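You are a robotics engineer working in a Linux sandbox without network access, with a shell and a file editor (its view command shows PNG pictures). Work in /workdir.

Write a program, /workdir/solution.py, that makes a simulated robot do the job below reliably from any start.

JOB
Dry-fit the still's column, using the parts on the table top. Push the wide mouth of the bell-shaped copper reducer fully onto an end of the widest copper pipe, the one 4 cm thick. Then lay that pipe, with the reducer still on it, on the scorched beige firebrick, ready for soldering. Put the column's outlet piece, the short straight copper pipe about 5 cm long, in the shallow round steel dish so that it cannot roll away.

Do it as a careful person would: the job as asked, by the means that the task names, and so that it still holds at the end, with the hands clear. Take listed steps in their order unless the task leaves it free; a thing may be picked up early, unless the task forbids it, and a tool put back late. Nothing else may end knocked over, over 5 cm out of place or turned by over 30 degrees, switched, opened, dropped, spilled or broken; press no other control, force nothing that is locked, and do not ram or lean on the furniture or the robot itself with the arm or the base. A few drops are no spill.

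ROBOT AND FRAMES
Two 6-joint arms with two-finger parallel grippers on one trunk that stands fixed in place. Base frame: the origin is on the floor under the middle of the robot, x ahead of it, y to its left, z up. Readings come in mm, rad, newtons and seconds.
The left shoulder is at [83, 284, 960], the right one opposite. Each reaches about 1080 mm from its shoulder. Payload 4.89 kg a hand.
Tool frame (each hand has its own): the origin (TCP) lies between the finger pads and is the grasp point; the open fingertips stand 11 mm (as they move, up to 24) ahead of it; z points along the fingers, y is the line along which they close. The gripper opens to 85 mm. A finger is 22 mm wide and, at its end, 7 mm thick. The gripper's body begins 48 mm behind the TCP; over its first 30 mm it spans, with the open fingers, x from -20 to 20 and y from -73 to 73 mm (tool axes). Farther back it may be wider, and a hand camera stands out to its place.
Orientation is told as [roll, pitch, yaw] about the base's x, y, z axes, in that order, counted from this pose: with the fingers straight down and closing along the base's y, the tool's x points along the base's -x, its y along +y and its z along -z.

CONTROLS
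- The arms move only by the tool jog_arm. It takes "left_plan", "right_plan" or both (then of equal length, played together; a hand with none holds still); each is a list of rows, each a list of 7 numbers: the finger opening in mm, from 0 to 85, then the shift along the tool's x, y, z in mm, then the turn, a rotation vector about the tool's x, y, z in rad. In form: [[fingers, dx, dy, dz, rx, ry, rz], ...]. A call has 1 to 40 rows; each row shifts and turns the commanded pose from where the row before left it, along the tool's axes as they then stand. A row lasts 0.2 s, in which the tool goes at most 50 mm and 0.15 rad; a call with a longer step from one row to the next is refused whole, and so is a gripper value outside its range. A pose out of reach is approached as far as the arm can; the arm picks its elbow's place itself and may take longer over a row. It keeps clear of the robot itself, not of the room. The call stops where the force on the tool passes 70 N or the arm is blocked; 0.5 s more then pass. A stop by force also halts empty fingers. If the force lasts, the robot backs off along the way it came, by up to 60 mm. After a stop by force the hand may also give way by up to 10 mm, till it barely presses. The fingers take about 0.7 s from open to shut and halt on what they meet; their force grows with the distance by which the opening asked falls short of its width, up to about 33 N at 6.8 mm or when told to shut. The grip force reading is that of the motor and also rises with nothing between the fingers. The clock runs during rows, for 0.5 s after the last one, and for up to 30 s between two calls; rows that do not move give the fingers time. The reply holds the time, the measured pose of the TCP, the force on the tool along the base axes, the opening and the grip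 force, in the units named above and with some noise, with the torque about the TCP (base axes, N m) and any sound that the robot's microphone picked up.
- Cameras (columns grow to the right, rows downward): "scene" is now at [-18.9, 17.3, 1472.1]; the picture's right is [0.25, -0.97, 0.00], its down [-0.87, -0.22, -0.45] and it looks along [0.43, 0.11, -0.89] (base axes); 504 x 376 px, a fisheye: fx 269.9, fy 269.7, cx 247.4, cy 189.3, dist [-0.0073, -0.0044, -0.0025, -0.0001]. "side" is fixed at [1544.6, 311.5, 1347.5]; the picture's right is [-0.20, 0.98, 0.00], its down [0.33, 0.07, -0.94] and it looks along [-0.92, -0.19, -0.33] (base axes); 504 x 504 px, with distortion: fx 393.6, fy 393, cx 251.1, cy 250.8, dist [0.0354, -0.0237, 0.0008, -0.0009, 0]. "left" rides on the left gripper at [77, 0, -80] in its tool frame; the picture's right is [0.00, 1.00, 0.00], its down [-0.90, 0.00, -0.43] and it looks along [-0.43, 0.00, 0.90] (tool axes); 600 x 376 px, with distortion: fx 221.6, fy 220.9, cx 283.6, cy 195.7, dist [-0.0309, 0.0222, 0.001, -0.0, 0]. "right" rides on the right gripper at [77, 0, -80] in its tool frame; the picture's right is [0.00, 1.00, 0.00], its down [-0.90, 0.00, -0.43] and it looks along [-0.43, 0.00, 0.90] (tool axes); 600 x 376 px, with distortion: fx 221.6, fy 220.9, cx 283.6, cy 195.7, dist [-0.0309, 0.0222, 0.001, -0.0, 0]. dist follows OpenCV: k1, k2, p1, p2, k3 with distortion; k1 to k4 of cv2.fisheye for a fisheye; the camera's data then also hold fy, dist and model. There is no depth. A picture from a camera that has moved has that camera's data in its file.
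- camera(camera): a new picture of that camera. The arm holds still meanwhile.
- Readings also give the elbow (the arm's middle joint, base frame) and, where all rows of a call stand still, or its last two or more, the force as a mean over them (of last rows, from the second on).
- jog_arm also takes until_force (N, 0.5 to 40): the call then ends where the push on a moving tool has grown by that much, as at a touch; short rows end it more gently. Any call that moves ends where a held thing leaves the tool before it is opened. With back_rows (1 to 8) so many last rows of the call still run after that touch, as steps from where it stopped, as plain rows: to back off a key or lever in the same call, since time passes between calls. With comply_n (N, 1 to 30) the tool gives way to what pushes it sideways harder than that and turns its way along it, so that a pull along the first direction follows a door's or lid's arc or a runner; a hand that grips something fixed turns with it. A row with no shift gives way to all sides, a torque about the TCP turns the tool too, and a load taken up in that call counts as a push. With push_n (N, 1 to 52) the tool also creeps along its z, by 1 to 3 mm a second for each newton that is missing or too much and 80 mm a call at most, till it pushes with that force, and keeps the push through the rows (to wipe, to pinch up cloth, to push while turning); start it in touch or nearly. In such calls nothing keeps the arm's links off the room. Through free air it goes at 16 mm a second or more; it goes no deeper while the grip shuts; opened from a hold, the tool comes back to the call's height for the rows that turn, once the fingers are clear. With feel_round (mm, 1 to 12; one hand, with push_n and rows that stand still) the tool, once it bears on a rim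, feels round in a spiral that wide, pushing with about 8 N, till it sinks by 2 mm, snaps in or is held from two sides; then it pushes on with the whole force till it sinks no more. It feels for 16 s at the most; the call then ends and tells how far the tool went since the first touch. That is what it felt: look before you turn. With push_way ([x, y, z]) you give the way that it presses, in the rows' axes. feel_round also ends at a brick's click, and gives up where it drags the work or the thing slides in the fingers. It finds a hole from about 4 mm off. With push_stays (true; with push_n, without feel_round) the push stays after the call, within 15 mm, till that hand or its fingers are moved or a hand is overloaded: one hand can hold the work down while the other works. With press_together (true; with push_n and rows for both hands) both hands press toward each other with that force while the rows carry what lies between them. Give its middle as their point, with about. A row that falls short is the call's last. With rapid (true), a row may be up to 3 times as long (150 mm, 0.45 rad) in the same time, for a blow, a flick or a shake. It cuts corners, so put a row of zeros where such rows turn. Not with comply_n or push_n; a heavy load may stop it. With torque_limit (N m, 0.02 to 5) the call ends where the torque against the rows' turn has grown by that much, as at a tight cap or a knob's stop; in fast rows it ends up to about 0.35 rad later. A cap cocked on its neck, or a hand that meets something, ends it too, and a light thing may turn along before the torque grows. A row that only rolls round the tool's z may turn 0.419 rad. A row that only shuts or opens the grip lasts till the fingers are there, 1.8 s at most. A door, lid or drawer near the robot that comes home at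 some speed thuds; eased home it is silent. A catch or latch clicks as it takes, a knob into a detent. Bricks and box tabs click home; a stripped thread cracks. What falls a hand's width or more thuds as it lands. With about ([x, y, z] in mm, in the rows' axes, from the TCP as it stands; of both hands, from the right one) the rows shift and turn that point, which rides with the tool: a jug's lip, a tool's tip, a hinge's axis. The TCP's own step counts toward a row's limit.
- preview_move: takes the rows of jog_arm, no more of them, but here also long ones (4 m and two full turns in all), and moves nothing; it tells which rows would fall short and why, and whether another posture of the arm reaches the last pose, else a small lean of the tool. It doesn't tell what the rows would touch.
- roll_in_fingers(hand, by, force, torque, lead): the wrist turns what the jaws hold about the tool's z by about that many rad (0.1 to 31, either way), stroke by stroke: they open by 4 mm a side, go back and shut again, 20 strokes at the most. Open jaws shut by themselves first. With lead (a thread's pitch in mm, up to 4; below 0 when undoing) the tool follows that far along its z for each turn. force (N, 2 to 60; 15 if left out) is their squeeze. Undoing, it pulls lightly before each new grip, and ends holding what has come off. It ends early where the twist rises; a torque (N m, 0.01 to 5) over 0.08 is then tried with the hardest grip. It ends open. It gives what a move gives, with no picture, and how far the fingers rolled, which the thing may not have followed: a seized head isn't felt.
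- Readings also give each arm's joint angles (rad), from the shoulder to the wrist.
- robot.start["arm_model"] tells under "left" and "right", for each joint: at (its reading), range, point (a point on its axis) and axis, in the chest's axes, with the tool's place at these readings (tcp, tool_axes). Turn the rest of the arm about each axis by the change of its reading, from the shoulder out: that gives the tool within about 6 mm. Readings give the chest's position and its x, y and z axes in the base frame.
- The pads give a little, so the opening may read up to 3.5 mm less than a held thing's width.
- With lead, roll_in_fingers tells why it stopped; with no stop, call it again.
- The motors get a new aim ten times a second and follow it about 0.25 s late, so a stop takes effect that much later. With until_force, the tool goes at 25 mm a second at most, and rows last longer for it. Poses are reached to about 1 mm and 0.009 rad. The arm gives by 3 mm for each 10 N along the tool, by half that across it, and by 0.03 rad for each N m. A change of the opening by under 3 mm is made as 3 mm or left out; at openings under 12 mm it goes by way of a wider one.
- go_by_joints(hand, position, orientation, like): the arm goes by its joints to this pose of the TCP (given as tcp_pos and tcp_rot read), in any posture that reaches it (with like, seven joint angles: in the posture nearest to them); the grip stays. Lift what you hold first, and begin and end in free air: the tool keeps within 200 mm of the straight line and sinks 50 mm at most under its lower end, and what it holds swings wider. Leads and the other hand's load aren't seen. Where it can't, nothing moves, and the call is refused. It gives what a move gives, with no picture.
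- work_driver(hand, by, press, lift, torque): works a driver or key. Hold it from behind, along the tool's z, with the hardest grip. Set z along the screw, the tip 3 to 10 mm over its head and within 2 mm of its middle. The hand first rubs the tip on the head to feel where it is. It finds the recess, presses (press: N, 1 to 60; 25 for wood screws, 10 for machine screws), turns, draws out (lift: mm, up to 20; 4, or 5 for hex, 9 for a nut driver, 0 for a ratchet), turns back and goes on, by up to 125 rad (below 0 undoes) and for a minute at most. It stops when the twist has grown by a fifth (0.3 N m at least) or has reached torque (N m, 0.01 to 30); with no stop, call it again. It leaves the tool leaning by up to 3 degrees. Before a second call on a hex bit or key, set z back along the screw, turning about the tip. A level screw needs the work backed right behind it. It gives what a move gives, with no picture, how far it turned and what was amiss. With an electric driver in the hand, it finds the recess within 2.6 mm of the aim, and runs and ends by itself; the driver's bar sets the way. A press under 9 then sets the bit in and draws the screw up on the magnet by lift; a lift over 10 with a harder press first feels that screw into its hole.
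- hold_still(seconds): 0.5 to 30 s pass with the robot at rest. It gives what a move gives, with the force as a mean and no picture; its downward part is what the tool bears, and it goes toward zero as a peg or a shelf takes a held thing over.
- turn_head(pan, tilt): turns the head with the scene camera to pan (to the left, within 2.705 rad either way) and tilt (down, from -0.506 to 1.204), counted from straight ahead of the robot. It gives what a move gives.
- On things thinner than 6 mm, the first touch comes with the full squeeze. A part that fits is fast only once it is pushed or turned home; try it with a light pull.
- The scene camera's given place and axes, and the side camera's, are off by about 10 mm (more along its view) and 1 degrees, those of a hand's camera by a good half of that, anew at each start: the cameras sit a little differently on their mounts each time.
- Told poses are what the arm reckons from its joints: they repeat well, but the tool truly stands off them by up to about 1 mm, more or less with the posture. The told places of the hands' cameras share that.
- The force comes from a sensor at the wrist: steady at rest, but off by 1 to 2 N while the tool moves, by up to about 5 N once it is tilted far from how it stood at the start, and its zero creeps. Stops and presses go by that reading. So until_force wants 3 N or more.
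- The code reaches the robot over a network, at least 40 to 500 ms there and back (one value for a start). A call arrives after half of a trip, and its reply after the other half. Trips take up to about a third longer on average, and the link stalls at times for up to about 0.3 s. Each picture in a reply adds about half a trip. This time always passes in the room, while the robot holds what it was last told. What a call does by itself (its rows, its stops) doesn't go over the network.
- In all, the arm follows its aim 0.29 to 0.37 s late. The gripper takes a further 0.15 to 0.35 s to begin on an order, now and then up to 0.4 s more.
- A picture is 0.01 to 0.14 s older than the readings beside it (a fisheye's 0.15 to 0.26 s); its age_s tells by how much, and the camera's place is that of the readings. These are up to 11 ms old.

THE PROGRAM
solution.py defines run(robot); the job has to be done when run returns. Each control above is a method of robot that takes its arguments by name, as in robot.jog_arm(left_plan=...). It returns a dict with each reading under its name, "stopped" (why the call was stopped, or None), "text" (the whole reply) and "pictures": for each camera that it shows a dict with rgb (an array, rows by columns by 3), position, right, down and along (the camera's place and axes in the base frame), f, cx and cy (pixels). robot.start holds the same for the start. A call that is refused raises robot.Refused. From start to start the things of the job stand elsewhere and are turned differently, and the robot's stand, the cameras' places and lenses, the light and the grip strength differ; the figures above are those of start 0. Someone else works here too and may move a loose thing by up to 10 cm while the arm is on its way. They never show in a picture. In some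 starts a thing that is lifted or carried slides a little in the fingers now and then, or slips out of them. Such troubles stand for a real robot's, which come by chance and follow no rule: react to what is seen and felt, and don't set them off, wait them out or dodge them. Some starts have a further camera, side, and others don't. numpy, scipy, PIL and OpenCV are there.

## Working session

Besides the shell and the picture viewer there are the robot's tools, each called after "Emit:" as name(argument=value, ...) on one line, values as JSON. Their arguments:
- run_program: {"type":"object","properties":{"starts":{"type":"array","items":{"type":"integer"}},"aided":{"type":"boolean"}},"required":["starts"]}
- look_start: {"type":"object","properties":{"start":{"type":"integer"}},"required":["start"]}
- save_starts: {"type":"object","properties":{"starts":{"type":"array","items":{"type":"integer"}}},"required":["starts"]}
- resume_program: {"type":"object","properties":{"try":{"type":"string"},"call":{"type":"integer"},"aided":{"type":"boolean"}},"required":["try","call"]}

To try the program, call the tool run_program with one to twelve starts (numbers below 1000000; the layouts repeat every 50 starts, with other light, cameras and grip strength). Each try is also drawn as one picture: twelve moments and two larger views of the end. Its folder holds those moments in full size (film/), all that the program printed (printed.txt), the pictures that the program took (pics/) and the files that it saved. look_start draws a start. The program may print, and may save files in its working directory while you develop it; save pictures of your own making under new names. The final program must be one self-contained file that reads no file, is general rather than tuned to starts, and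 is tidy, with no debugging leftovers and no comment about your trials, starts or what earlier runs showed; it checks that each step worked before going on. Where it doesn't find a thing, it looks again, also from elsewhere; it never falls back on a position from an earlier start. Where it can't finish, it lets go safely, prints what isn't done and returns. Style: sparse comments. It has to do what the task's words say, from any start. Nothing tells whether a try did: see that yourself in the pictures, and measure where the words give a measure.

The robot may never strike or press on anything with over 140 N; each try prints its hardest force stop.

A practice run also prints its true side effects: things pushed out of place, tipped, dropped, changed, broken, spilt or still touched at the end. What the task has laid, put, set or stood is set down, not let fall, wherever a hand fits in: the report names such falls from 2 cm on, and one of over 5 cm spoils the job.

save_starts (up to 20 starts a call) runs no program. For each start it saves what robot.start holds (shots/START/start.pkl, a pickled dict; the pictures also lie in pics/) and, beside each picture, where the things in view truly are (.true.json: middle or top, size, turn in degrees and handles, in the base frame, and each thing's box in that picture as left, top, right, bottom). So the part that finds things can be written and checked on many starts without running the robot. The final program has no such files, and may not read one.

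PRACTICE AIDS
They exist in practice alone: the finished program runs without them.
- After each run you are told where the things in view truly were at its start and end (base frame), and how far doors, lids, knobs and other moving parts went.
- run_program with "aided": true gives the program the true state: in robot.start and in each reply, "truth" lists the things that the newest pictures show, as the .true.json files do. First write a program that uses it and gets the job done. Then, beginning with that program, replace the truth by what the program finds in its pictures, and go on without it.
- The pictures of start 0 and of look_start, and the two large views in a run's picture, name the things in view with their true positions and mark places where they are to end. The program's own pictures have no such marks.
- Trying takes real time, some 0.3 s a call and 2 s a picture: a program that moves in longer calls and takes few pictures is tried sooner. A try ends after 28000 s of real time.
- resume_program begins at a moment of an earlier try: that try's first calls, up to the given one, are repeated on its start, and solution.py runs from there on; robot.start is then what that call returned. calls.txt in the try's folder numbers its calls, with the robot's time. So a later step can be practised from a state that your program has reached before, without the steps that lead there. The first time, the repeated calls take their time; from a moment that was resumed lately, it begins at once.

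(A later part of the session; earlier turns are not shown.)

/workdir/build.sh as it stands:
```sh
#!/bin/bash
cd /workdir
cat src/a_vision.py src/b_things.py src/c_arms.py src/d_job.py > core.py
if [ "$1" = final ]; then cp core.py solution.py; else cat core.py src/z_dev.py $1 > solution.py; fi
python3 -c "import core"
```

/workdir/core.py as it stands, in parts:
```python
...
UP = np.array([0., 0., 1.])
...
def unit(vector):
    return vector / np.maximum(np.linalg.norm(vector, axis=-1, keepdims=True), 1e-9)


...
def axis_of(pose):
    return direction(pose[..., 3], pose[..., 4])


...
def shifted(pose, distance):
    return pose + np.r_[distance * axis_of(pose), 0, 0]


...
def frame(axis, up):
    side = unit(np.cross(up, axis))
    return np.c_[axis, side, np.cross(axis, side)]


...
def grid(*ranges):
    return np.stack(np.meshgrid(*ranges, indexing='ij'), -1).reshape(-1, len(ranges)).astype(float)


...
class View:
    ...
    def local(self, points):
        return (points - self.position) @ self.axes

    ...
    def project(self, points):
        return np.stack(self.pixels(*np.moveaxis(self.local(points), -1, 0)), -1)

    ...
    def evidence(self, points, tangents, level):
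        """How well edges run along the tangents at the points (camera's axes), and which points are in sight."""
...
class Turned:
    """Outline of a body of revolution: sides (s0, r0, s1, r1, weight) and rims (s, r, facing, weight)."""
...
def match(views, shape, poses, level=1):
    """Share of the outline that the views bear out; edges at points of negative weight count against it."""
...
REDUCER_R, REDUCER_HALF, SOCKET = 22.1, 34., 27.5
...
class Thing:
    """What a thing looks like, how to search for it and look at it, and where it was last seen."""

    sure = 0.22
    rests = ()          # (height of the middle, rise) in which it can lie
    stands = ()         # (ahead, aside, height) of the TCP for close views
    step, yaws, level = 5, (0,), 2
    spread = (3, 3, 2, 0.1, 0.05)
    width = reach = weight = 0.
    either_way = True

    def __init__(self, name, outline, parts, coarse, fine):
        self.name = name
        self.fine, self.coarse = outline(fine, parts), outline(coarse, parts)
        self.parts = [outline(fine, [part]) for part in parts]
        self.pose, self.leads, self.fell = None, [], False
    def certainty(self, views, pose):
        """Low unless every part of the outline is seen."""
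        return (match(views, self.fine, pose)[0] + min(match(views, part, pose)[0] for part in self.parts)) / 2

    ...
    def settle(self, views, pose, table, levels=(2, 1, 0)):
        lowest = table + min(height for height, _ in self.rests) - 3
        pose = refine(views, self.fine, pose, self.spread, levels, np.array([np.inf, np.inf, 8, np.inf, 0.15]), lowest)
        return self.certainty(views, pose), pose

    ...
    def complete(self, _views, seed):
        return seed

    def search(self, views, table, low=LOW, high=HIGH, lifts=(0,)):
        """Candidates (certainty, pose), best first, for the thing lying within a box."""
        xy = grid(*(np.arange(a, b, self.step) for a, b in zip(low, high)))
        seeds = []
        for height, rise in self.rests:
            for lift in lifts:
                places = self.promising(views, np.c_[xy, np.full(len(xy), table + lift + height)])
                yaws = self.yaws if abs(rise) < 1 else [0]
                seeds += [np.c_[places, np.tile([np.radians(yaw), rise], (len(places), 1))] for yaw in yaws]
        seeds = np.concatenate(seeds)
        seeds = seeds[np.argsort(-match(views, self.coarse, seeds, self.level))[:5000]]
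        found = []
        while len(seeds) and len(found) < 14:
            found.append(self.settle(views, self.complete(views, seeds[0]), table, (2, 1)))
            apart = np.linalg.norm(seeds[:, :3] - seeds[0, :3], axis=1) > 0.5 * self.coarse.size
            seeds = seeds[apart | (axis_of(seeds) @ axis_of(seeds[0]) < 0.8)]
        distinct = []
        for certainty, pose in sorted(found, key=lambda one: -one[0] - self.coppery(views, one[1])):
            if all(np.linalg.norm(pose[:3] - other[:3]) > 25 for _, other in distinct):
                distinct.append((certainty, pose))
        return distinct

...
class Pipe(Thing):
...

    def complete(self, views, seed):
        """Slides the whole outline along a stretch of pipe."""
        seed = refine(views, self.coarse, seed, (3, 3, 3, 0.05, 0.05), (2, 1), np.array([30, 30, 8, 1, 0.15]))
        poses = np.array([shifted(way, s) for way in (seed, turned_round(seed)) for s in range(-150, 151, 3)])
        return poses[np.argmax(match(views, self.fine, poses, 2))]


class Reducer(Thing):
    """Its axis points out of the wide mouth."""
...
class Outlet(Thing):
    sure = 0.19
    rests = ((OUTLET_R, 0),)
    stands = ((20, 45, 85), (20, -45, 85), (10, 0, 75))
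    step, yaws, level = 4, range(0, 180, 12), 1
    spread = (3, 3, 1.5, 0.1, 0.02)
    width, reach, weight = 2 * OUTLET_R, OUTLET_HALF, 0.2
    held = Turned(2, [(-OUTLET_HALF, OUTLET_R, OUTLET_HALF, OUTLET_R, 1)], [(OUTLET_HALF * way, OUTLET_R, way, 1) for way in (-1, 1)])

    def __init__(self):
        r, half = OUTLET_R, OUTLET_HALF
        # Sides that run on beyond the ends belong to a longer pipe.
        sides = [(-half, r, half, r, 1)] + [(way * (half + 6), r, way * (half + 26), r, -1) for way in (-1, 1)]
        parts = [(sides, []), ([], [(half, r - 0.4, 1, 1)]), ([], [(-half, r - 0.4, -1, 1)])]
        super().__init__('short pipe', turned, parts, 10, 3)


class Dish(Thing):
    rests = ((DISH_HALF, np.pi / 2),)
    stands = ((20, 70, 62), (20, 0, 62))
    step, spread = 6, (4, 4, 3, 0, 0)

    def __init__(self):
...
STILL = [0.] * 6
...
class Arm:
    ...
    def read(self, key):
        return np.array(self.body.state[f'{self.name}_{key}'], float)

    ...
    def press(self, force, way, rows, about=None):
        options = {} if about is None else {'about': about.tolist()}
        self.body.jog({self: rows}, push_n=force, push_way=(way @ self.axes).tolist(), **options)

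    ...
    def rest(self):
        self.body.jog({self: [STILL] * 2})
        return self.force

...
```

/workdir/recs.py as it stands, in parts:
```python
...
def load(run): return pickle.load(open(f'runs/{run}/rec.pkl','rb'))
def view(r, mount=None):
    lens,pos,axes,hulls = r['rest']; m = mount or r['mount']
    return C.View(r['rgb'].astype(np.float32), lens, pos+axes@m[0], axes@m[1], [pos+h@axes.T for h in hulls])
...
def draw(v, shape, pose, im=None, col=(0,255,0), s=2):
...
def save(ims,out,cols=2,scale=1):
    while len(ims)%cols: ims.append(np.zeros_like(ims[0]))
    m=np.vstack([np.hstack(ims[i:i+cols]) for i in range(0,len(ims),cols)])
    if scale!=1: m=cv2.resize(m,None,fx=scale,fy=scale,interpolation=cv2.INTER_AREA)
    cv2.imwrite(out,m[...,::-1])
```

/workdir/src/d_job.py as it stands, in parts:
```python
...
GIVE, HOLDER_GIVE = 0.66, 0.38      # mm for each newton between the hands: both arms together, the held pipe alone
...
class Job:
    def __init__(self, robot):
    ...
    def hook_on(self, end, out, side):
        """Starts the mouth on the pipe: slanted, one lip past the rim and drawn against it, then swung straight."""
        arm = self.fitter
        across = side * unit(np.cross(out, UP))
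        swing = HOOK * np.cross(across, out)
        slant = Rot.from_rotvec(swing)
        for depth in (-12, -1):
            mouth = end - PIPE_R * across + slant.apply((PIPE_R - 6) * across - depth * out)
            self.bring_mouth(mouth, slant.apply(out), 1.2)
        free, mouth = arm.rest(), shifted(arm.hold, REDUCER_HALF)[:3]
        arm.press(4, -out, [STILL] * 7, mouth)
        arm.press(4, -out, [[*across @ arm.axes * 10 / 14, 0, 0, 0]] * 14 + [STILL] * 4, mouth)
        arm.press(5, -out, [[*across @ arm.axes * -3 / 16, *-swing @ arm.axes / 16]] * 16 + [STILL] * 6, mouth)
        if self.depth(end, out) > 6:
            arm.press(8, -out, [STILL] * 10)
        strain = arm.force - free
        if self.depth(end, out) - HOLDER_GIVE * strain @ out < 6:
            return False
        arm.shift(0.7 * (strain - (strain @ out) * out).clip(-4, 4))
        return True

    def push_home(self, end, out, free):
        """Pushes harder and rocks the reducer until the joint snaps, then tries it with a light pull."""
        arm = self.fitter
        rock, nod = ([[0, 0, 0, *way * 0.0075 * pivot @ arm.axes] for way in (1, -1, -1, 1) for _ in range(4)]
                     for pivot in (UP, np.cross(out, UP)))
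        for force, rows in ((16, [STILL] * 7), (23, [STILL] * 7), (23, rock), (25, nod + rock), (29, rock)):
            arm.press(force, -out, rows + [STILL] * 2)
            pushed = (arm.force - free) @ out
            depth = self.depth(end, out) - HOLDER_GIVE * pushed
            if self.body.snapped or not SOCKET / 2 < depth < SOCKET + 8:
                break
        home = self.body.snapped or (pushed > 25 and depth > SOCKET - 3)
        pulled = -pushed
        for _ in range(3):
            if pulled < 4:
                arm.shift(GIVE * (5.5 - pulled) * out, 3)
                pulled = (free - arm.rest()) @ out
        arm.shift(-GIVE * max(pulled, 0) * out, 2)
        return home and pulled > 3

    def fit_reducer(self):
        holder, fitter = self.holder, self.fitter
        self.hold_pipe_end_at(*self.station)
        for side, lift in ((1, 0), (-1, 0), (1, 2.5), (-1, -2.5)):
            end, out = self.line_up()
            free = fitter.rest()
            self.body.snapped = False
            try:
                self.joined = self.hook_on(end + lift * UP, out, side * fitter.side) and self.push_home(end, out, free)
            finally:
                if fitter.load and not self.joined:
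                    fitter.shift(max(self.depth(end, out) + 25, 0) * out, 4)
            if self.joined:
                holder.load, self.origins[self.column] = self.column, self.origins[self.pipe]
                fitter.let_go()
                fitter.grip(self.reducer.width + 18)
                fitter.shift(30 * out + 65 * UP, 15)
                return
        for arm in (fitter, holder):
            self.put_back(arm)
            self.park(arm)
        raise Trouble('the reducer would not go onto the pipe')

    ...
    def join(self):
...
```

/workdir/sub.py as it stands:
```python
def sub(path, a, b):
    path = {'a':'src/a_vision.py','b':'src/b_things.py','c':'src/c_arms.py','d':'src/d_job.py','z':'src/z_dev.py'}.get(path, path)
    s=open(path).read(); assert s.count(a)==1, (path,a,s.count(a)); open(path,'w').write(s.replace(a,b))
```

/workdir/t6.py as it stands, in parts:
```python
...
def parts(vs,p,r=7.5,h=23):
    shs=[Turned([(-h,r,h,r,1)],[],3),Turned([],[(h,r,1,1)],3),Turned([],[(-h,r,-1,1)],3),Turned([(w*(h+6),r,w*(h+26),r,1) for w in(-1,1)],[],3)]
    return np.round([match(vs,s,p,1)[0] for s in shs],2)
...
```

Emit:
resume_program(try="018_start3", call=77)

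```text
start 3: the program ran to its end; ended at 179 s after 6 calls; force stops 0; side effects: column pipe is still touched; reducer is still touched; picture: runs/019_start3/film.png
truly, at the start (base frame, mm): wide copper pipe middle [703.0, 37.0, 911.0], turned -94.0 degrees; firebrick top [600.0, -330.0, 922.0], turned 90.0 degrees; short copper pipe middle [864.0, 280.0, 898.0], turned -5.0 degrees; steel parts dish middle [586.0, 514.0, 912.0], turned -17.0 degrees; medium copper pipe middle [626.0, 292.0, 901.0], turned -23.0 degrees; 29 cm thin copper pipe middle [688.0, 254.0, 898.0], turned -22.0 degrees; eighth bend of the large copper sheet middle [728.0, 354.0, 890.0], turned to -0.0 degrees (shut 0.0, open 45.0); ninth bend of the large copper sheet middle [728.0, 411.0, 890.0], turned to -0.0 degrees (shut 0.0, open 45.0); seventh bend of the large copper sheet middle [728.0, 297.0, 890.0], turned to 0.0 degrees (shut 0.0, open 45.0); tenth bend of the large copper sheet middle [728.0, 468.0, 890.0], turned to -0.0 degrees (shut 0.0, open 45.0); firebrick middle [600.0, -330.0, 906.0], turned 90.0 degrees; copper tee middle [727.0, 513.0, 909.0], turned -40.0 degrees; copper tee middle [752.0, 492.0, 902.0], turned -35.0 degrees; large copper sheet middle [728.0, 241.0, 890.0], turned 90.0 degrees; eleventh bend of the large copper sheet middle [728.0, 524.0, 890.0], turned to -0.0 degrees (shut 0.0, open 45.0); first bend of the large copper sheet middle [728.0, -100.0, 890.0], turned to -0.0 degrees (shut 0.0, open 45.0)
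truly, at the end (base frame, mm): wide copper pipe middle [704.0, -224.0, 964.0], turned 0.0 degrees; firebrick top [600.0, -330.0, 922.0], turned 90.0 degrees; short copper pipe middle [864.0, 280.0, 898.0], turned -5.0 degrees; steel parts dish middle [586.0, 514.0, 912.0], turned -17.0 degrees; copper reducer coupling middle [704.0, -64.0, 973.0], turned 0.0 degrees; first bend of the large copper sheet middle [728.0, -100.0, 890.0], turned to -0.0 degrees (shut 0.0, open 45.0); second bend of the large copper sheet middle [728.0, -43.0, 890.0], turned to -0.0 degrees (shut 0.0, open 45.0); third bend of the large copper sheet middle [728.0, 14.0, 890.0], turned to 0.0 degrees (shut 0.0, open 45.0); firebrick middle [600.0, -330.0, 906.0], turned 90.0 degrees; fourth bend of the large copper sheet middle [728.0, 71.0, 890.0], turned to -0.0 degrees (shut 0.0, open 45.0); fifth bend of the large copper sheet middle [728.0, 127.0, 890.0], turned to -0.0 degrees (shut 0.0, open 45.0); c-shaped copper sheet middle [895.0, -187.0, 890.0], turned 90.0 degrees; sixth bend of the large copper sheet middle [728.0, 184.0, 890.0], turned to 0.0 degrees (shut 0.0, open 45.0); large copper sheet middle [728.0, 241.0, 890.0], turned 90.0 degrees; 29 cm thin copper pipe middle [688.0, 254.0, 898.0], turned -22.0 degrees; medium copper pipe middle [626.0, 292.0, 901.0], turned -23.0 degrees
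truly, parts that move: eighth bend of the large copper sheet turns from 0 (shut) to 45 (open) degrees: -0 at the start, -0 to -0 on the way, -0 at the end; ninth bend of the large copper sheet turns from 0 (shut) to 45 (open) degrees: -0 at the start, -0 to -0 on the way, -0 at the end; seventh bend of the large copper sheet turns from 0 (shut) to 45 (open) degrees: 0 at the start, 0 to 0 on the way, 0 at the end; tenth bend of the large copper sheet turns from 0 (shut) to 45 (open) degrees: -0 at the start, -0 to -0 on the way, -0 at the end; eleventh bend of the large copper sheet turns from 0 (shut) to 45 (open) degrees: -0 at the start, -0 to -0 on the way, -0 at the end; first bend of the large copper sheet turns from 0 (shut) to 45 (open) degrees: -0 at the start, -0 to -0 on the way, -0 at the end; fifth bend of the large copper sheet turns from 0 (shut) to 45 (open) degrees: -0 at the start, -0 to -0 on the way, -0 at the end; sixth bend of the large copper sheet turns from 0 (shut) to 45 (open) degrees: 0 at the start, 0 to 0 on the way, 0 at the end
start 163.9 [704.7, -79.1, 977.7] F [-3.0, 23.4, 1.1] T [-0.41, -0.32, -0.35] R T [0.26, 0.24, 0.09] None []
still 165.5 [705.1, -78.9, 977.8] F [-3.6, 22.9, 1.4] T [-0.48, -0.28, -0.33] R T [0.25, 0.17, -0.01] None []
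   Fl [-2.6 -0.   0.6] M [-0.51  0.02 -0.26]
relief 167.7 [703.6, -78.6, 976.3] F [-0.1, 21.7, 0.3] T [-0.03, -0.15, 0.02] R T [-0.14, 0.04, 0.11] None []
   Fl [ 0.9 -0.  -0.5] M [-0.06 -0.    0.08]
relief 169.9 [704.3, -79.8, 976.3] F [0.3, 21.4, 0.1] T [-0.01, 0.07, 0.11] R T [-0.03, -0.17, 0.07] None ['heard: snap']
   Fl [ 1.3 -0.  -0.6] M [-0.04 -0.01  0.16]
relief 172.2 [704.6, -80.3, 976.3] F [-2.0, 22.9, 1.3] T [-0.28, -0.15, -0.12] R T [0.06, 0.11, -0.04] None []
   Fl [-1.  -0.   0.5] M [-0.32  0.01 -0.06]
relief 174.4 [703.9, -80.2, 975.9] F [0.3, 22.4, -1.3] T [-0.03, -0.48, -0.27] R T [0.1, 0.38, 0.41] None []
time: 178.4
left_tcp_pos: [703.9, -82.0, 976.9]
left_tcp_rot: [0.011, -0.311, 1.564]
left_wrist_force: [-0.6, 24.9, 0.0]
left_ft_torque: [-0.05, -0.52, -0.29]
left_finger_gap: 44.0
left_gripper_force: 33.4
left_joint angles: [0.572, 1.047, 0.0, 0.387, 1.257, 1.826, 2.161]
left_elbow: [366.1, 214.9,
```

```bash
cd /workdir && python3 - <<'EOF'
from sub import sub
s=open('src/d_job.py').read()
a=s.index("        strain = arm.force - free\n"); b=s.index("        home = self.body.snapped")
s=s[:a]+'''        return self.depth(end, out) - HOLDER_GIVE * (arm.force - free) @ out > 6

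    def easing(self, out, joint, free, untwisted):
        """Rows that give way to the sideways force and the bending at the joint, which would make it bind."""
        arm = self.fitter
        force = arm.force - free
        bending = arm.read('ft_torque') - untwisted - np.cross(arm.axes @ joint / 1000, force)
        shift, turn = (wrench - (wrench @ out) * out for wrench in (0.4 * force.clip(-5, 5), 0.05 * bending.clip(-0.7, 0.7)))
        return [[*shift @ arm.axes / 4, *turn @ arm.axes / 4]] * 4 + [STILL] * 5

    def push_home(self, end, out, free, untwisted):
        """Pushes harder step by step until the joint snaps, then tries it with a light pull."""
        arm = self.fitter
        joint = shifted(arm.hold, REDUCER_HALF - SOCKET / 2)[:3]
        for force in (10, 16, 23, 23, 23, 24, 26, 29):
            arm.press(force, -out, self.easing(out, joint, free, untwisted), joint)
            pushed = (arm.force - free) @ out
            depth = self.depth(end, out) - HOLDER_GIVE * pushed
            if self.body.snapped or (force > 20 and not SOCKET / 2 < depth < SOCKET + 8):
                break
'''+s[b:]
open('src/d_job.py','w').write(s)
sub('d','''            free = fitter.rest()
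            self.body.snapped = False
            try:
                self.joined = self.hook_on(end + lift * UP, out, side * fitter.side) and self.push_home(end, out, free)
''','''            free, untwisted = fitter.rest(), fitter.read('ft_torque')
            self.body.snapped = False
            try:
                if self.hook_on(end + lift * UP, out, side * fitter.side):
                    self.joined = self.push_home(end, out, free, untwisted)
''')
EOF
./build.sh; grep -n 'short pipe\|shot' runs/018_start6/log.txt | sed -n '/settle short/,$p' | head -3; grep -B4 -m1 'settle short' runs/018_start6/log.txt | cut -c1-150;  grep 'settle short' runs/01[68]_start*/log.txt | cut -c10-150
```

```text
107: 222.9    64 settle short pipe 0.20 [819.7, 427.8, 894.0, 136.2, 16.4] [0.21, 0.22, 0.19, 0.2] red 0.13
108: 222.9    64 locate left short pipe -> (.,.) [819.7, 427.8, 894.0, 136.2, 16.4]
109: 225.6    64   shot 40 left [819.4, 427.1, 957.9]
 210.6    64 lay_column -> None 
 219.2    64   shot 37 left [809.5, 380.8, 986.1]
 221.1    64   shot 38 left [860.4, 456.1, 986.5]
 222.9    64   shot 39 left [826.3, 424.2, 975.6]
 222.9    64 settle short pipe 0.20 [819.7, 427.8, 894.0, 136.2, 16.4] [0.21, 0.22, 0.19, 0.2] red 0.13
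start0/log.txt: 274.8    70 settle short pipe 0.14 [818.7, 431.5, 892.6, 135.4, -0.7] [0.18, 0.2, 0.1, 0.27] red 0.13
start0/log.txt: 291.6    73 settle short pipe 0.30 [863.2, 280.5, 896.7, 85.8, -1.1] [0.39, 0.49, 0.36, 0.2] red 0.13
start0/log.txt: 328.0    74 settle short pipe 0.30 [592.8, 537.3, 912.0, 86.9, -1.1] [0.39, 0.45, 0.53, 0.2] red 0.13
start12/log.txt: 248.3    65 settle short pipe 0.32 [813.1, 179.0, 897.0, 84.4, -1.8] [0.35, 0.38, 0.29, 0.36] red 0.13
start12/log.txt: 300.7    67 settle short pipe 0.28 [533.3, 398.8, 913.9, -95.2, 0.2] [0.38, 0.43, 0.18, 0.56] red 0.13
start2/log.txt: 223.6    79 settle short pipe 0.31 [862.3, 231.1, 898.7, 84.0, 2.8] [0.36, 0.41, 0.26, 0.38] red 0.13
start2/log.txt: 265.2    81 settle short pipe 0.34 [568.9, 444.5, 910.7, 84.4, -0.0] [0.43, 0.5, 0.52, 0.24] red 0.13
start24/log.txt: 251.0    71 settle short pipe 0.27 [712.7, 178.8, 895.7, 83.8, -3.8] [0.3, 0.31, 0.24, 0.37] red 0.13
start24/log.txt: 296.3    73 settle short pipe 0.30 [426.0, 399.1, 910.9, -96.0, -0.3] [0.39, 0.46, 0.2, 0.48] red 0.13
start3/log.txt: 517.5    83 settle short pipe 0.29 [864.0, 279.7, 898.3, 85.3, -1.3] [0.4, 0.47, 0.49, 0.19] red 0.13
start3/log.txt: 552.4    84 settle short pipe 0.31 [585.8, 512.8, 911.0, 85.7, 0.3] [0.41, 0.46, 0.56, 0.21] red 0.13
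start6/log.txt: 222.9    64 settle short pipe 0.20 [819.7, 427.8, 894.0, 136.2, 16.4] [0.21, 0.22, 0.19, 0.2] red 0.13
start6/log.txt: 231.1    65 settle short pipe 0.19 [817.9, 428.6, 897.2, -43.8, -18.7] [0.2, 0.2, 0.23, 0.18] red 0.13
start6/log.txt: 238.5    65 settle short pipe 0.18 [818.4, 428.4, 895.5, -44.5, -19.2] [0.19, 0.18, 0.26, 0.18] red 0.13
start6/log.txt: 266.2    74 settle short pipe 0.28 [864.0, 281.0, 897.5, 86.5, -0.2] [0.38, 0.45, 0.48, 0.19] red 0.13
start6/log.txt: 303.2    75 settle short pipe 0.29 [579.7, 515.1, 912.0, 87.2, -0.4] [0.39, 0.44, 0.52, 0.2] red 0.13
```

```bash
cd /workdir && cat > t11.py <<'EOF'
from recs import *
import re,glob,pickle
# collect close-up sets for the outlet
sets=[]
for d in sorted(glob.glob('runs/01[68]_start*')):
    R=None; ids=[]
    for l in open(d+'/log.txt'):
        m=re.search(r'shot (\d+)',l)
        if m: ids.append(int(m[1]))
        m=re.search(r'settle short pipe (\S+) \[([^\]]*)\]',l)
        if m:
            R=R or load(d[5:]); p=np.array(eval(m[2])); p[3:]=np.radians(p[3:])
            sets.append((d[5:],[R[i] for i in ids[-3:]],p))
pickle.dump(sets,open('tmp/outsets.pkl','wb'))
o=C.Outlet(); ims=[]
for k in (1,9,11,12):
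    n,rs,p=sets[k]
    for r in rs:
        v=view(r); u,w=v.project(p[:3]); s=3
        ims.append(cv2.getRectSubPix(draw(v,o.fine,p,s=s),(300,300),(float(u*s),float(w*s))))
save([ims[i] for i in (0,1,2,3,4,5)]+[cv2.getRectSubPix(cv2.resize(r['rgb'],None,fx=3,fy=3,interpolation=cv2.INTER_CUBIC),(300,300),tuple(map(float,3*view(r).project(sets[k][2][:3])))) for k in (1,11) for r in sets[k][1]],'tmp/a.png',6,0.8)
print([(s[0],s[2][:2]) for s in sets][9:13])
EOF
python3 t11.py
```

```text
[('018_start3', array([864. , 279.7])), ('018_start3', array([585.8, 512.8])), ('018_start6', array([819.7, 427.8])), ('018_start6', array([817.9, 428.6]))]
```

View /workdir/tmp/a.png

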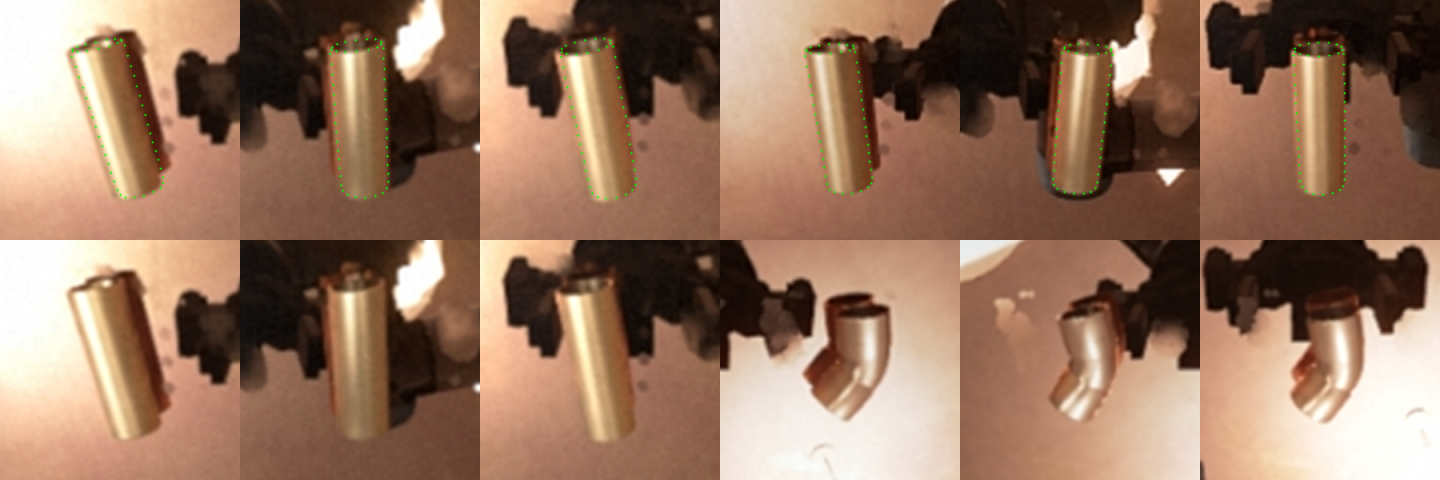

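```bash
cd /workdir && cat > t12.py <<'EOF'
from recs import *
import pickle
sets=pickle.load(open('tmp/outsets.pkl','rb'))
o=C.Outlet(); r,h=C.OUTLET_R,C.OUTLET_HALF
A=C.Turned(2,[(-h,r,0,r,1)]); B=C.Turned(2,[(0,r,h,r,1)])
def inner(views,p):
    # direction agreement of the shading inside the outline
    tot=0;n=0
    for v in views:
        a=C.axis_of(p); side=C.unit(np.cross(a,v.position-p[:3]))
        P=p[:3]+C.grid(np.linspace(-18,18,19),np.linspace(-8.5,8.5,13))@np.array([a,side])
        e,f=v.evidence(v.local(P).T[:,None].astype(np.float32),np.tile((a@v.axes)[:,None,None],(1,1,len(P))).astype(np.float32),0)
        tot+=e.sum(); n+=f.sum()
    return tot/(n+1)
def rep(tag,vs,p):
    print(tag, p[:3].round(0), f'rise {np.degrees(p[4]):.0f}', 'cert %.2f'%o.certainty(vs,p), 'fine1 %.2f fine0 %.2f'%(C.match(vs,o.fine,p,1)[0],C.match(vs,o.fine,p,0)[0]),'halves0 %.2f %.2f'%(C.match(vs,A,p,0)[0],C.match(vs,B,p,0)[0]),'inner %.2f'%inner(vs,p))
for k,(n,rs,p) in enumerate(sets):
    vs=[view(r) for r in rs]
    rep(n,vs,p)
    if k in (0,11,1):
        for c,q in o.search(vs,890.5,p[:2]-160,p[:2]+160)[:4]: rep('    ',vs,o.settle(vs,q,890.5)[1])
EOF
python3 t12.py
```

```text
016_start0 [819. 432. 893.] rise -1 cert 0.14 fine1 0.18 fine0 0.14 halves0 0.18 0.14 inner 0.16
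     [863. 282. 898.] rise -1 cert 0.36 fine1 0.41 fine0 0.40 halves0 0.39 0.40 inner 0.22
     [664. 280. 902.] rise 3 cert 0.18 fine1 0.20 fine0 0.18 halves0 0.27 0.02 inner 0.12
     [711. 274. 896.] rise -2 cert 0.13 fine1 0.16 fine0 0.20 halves0 0.31 0.40 inner 0.14
     [657. 362. 896.] rise -3 cert 0.13 fine1 0.18 fine0 0.15 halves0 0.15 0.06 inner 0.05
016_start0 [863. 280. 897.] rise -1 cert 0.30 fine1 0.39 fine0 0.33 halves0 0.37 0.45 inner 0.35
     [863. 281. 897.] rise -0 cert 0.30 fine1 0.39 fine0 0.33 halves0 0.38 0.45 inner 0.35
     [819. 434. 896.] rise -11 cert 0.14 fine1 0.22 fine0 0.18 halves0 0.14 0.10 inner 0.05
     [733. 242. 895.] rise -2 cert 0.13 fine1 0.14 fine0 0.13 halves0 0.10 0.19 inner 0.10
     [737. 372. 896.] rise -3 cert 0.10 fine1 0.20 fine0 0.17 halves0 0.25 0.24 inner 0.26
016_start0 [593. 537. 912.] rise -1 cert 0.30 fine1 0.39 fine0 0.36 halves0 0.43 0.44 inner 0.33
018_start12 [813. 179. 897.] rise -2 cert 0.32 fine1 0.35 fine0 0.32 halves0 0.39 0.36 inner 0.35
018_start12 [533. 399. 914.] rise 0 cert 0.28 fine1 0.38 fine0 0.36 halves0 0.50 0.39 inner 0.34
018_start2 [862. 231. 899.] rise 3 cert 0.31 fine1 0.36 fine0 0.31 halves0 0.33 0.33 inner 0.33
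018_start2 [569. 444. 911.] rise -0 cert 0.34 fine1 0.43 fine0 0.41 halves0 0.46 0.50 inner 0.36
018_start24 [713. 179. 896.] rise -4 cert 0.27 fine1 0.30 fine0 0.26 halves0 0.26 0.31 inner 0.33
018_start24 [426. 399. 911.] rise -0 cert 0.30 fine1 0.39 fine0 0.36 halves0 0.47 0.42 inner 0.36
018_start3 [864. 280. 898.] rise -1 cert 0.29 fine1 0.40 fine0 0.36 halves0 0.44 0.40 inner 0.38
018_start3 [586. 513. 911.] rise 0 cert 0.31 fine1 0.41 fine0 0.38 halves0 0.42 0.47 inner 0.35
018_start6 [820. 428. 894.] rise 16 cert 0.20 fine1 0.21 fine0 0.17 halves0 0.22 0.17 inner 0.16
     [658. 349. 902.] rise 1 cert 0.19 fine1 0.31 fine0 0.25 halves0 0.25 0.31 inner 0.19
     [864. 280. 900.] rise -1 cert 0.17 fine1 0.34 fine0 0.35 halves0 0.10 0.42 inner 0.32
     [807. 521. 900.] rise 0 cert 0.11 fine1 0.18 fine0 0.14 halves0 0.17 0.09 inner 0.14
     [696. 272. 895.] rise 4 cert 0.12 fine1 0.24 fine0 0.25 halves0 0.50 0.45 inner 0.35
018_start6 [818. 429. 897.] rise -19 cert 0.19 fine1 0.20 fine0 0.17 halves0 0.11 0.26 inner 0.13
018_start6 [818. 428. 896.] rise -19 cert 0.18 fine1 0.19 fine0 0.17 halves0 0.14 0.24 inner 0.14
018_start6 [864. 281. 898.] rise -0 cert 0.28 fine1 0.38 fine0 0.33 halves0 0.36 0.40 inner 0.37
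018_start6 [580. 515. 912.] rise -0 cert 0.29 fine1 0.39 fine0 0.36 halves0 0.40 0.45 inner 0.35
```

```bash
cd /workdir && python3 - <<'EOF'
from sub import sub
sub('b','''        super().__init__('short pipe', turned, parts, 10, 3)
''','''        super().__init__('short pipe', turned, parts, 10, 3)
        self.shading = Turned(4, [(-0.8 * half, inner, 0.8 * half, inner, 1) for inner in np.arange(0.7, r + 1, 1.4)])

    def certainty(self, views, pose):
        """Its shading too has to run straight along it, which tells it from an elbow."""
        ends = (1.6 * match(views, end, pose)[0] for end in self.parts[1:])
        return min(match(views, self.fine, pose)[0], match(views, self.shading, pose, 0)[0], *ends)
''')
sub('b','    sure = 0.19\n','    sure = 0.21\n')
sub('b','self.rests) - 3','self.rests) - 2')
EOF
./build.sh; cat > t13.py <<'EOF'
from recs import *
import pickle,glob,re
sets=pickle.load(open('tmp/outsets.pkl','rb'))
o=C.Outlet()
print([(round(o.settle([view(r) for r in rs],p,890.5)[0],2), int(p[0])) for n,rs,p in sets])
del sets
for d in sorted(glob.glob('runs/01[68]_start*')):
    R=load(d[5:]); m={r['cam']:r['mount'] for r in R[16:40]}
    vs=[view(r,m[r['cam']]) for r in R[:16]]
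    t=float(re.findall(r'table (\S+) mounts',open(d+'/log.txt').read())[0])
    for tab in (t,890.5):
        print(d[5:],tab,' '.join(f'{c:.2f}@{p[0]:.0f},{p[1]:.0f},{p[2]:.0f}' for c,p in o.search(vs,tab)[:4]))
EOF
python3 t13.py
```

```text
[(np.float64(0.11), 818), (np.float64(0.3), 863), (np.float64(0.29), 592), (np.float64(0.32), 813), (np.float64(0.29), 533), (np.float64(0.29), 862), (np.float64(0.31), 568), (np.float64(0.3), 712), (np.float64(0.31), 426), (np.float64(0.31), 864), (np.float64(0.31), 585), (np.float64(0.13), 819), (np.float64(0.11), 817), (np.float64(0.12), 818), (np.float64(0.29), 864), (np.float64(0.31), 579)]
016_start0 888.0 0.16@868,492,901 0.12@803,509,898 0.11@755,499,896 0.11@821,432,897
016_start0 890.5 0.26@862,281,897 0.16@868,492,901 0.12@803,509,898 0.11@820,432,897
018_start12 892.5 0.35@814,180,899 0.13@768,330,901 0.01@708,-5,902 -0.00@474,482,904
018_start12 890.5 0.35@814,180,899 0.12@768,330,901 0.09@824,400,899 -0.01@497,478,899
018_start2 889.5 0.15@852,228,895 0.12@814,378,895 0.11@870,444,897 0.02@837,470,895
018_start2 890.5 0.16@852,227,896 0.13@815,379,898 0.11@870,444,898 0.04@808,-258,896
018_start24 889.5 0.29@714,180,898 0.14@667,331,895 0.11@719,396,899 0.07@411,136,898
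018_start24 890.5 0.29@714,180,898 0.14@667,331,896 0.13@412,134,899 0.11@719,396,899
018_start3 892.5 0.31@862,278,898 0.14@872,489,899 0.13@817,427,900 0.10@852,505,899
018_start3 890.5 0.31@863,278,898 0.13@876,492,896 0.11@807,507,897 0.09@821,427,898
018_start6 889.5 0.10@818,430,901 0.04@716,513,897 0.03@820,520,896 0.03@863,490,897
018_start6 890.5 0.31@864,280,899 0.10@818,430,902 0.12@478,175,900 0.04@716,513,897
```

```bash
cd /workdir && python3 - <<'EOF'
from sub import sub
sub('b','''    def certainty(self, views, pose):
        """Its shading too''','''    def complete(self, views, seed):
        """Tries the places close around, since the mirror image in the sheet matches the rough outline too."""
        offsets = grid(range(-6, 7, 3), range(-14, 15, 2), [0], (-0.12, 0, 0.12), [0])
        offsets[:, :3] = offsets[:, :3] @ frame(axis_of(seed), UP).T
        return seed + offsets[np.argmax(match(views, self.fine, seed + offsets) + match(views, self.shading, seed + offsets, 0))]

    def certainty(self, views, pose):
        """Its shading too''')
sub('b','''self.complete(views, seeds[0]), table, (2, 1)))''','''self.complete(views, seeds[0]), table, self.descent))''')
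sub('b','''    step, yaws, level = 5, (0,), 2
''','''    step, yaws, level, descent = 5, (0,), 2, (2, 1)
''')
sub('b','''    step, yaws, level = 4, range(0, 180, 12), 1
''','''    step, yaws, level, descent = 4, range(0, 180, 12), 1, (1, 1)
''')
EOF
./build.sh; sed -i 's/for tab in (t,890.5)/for tab in (t,t-1.5)/' t13.py; python3 t13.py | tail -12
```

```text
016_start0 888.0 0.26@862,281,897 0.12@874,492,894 0.12@803,509,898 0.11@821,432,897
016_start0 886.5 0.26@862,281,897 0.12@804,509,897 0.11@821,432,897 0.08@528,-532,892
018_start12 892.5 0.36@814,180,899 0.13@768,330,901 0.01@708,-5,902 -0.01@473,481,907
018_start12 891.0 0.36@814,180,899 0.13@768,331,901 0.05@819,391,900 0.00@476,484,901
018_start2 889.5 0.15@853,227,895 0.12@814,378,895 0.11@870,444,898 0.07@828,468,896
018_start2 888.0 0.14@854,227,894 0.13@814,378,894 0.11@870,444,898 0.03@837,471,894
018_start24 889.5 0.29@714,180,897 0.14@667,331,895 0.11@720,396,898 0.10@413,-117,898
018_start24 888.0 0.29@714,180,897 0.15@667,330,894 0.13@412,134,898 0.11@720,396,898
018_start3 892.5 0.31@862,278,898 0.15@872,489,899 0.13@818,428,900 0.10@806,506,898
018_start3 891.0 0.32@862,278,898 0.14@875,491,897 0.13@819,428,898 0.11@807,507,897
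018_start6 889.5 0.31@864,280,899 0.11@823,430,898 0.12@478,175,900 0.03@716,513,898
018_start6 888.0 0.31@864,280,899 0.11@823,430,898 0.13@478,175,899 0.07@817,508,900
```

```bash
cd /workdir; ./build.sh
```

```text
(no output)
```

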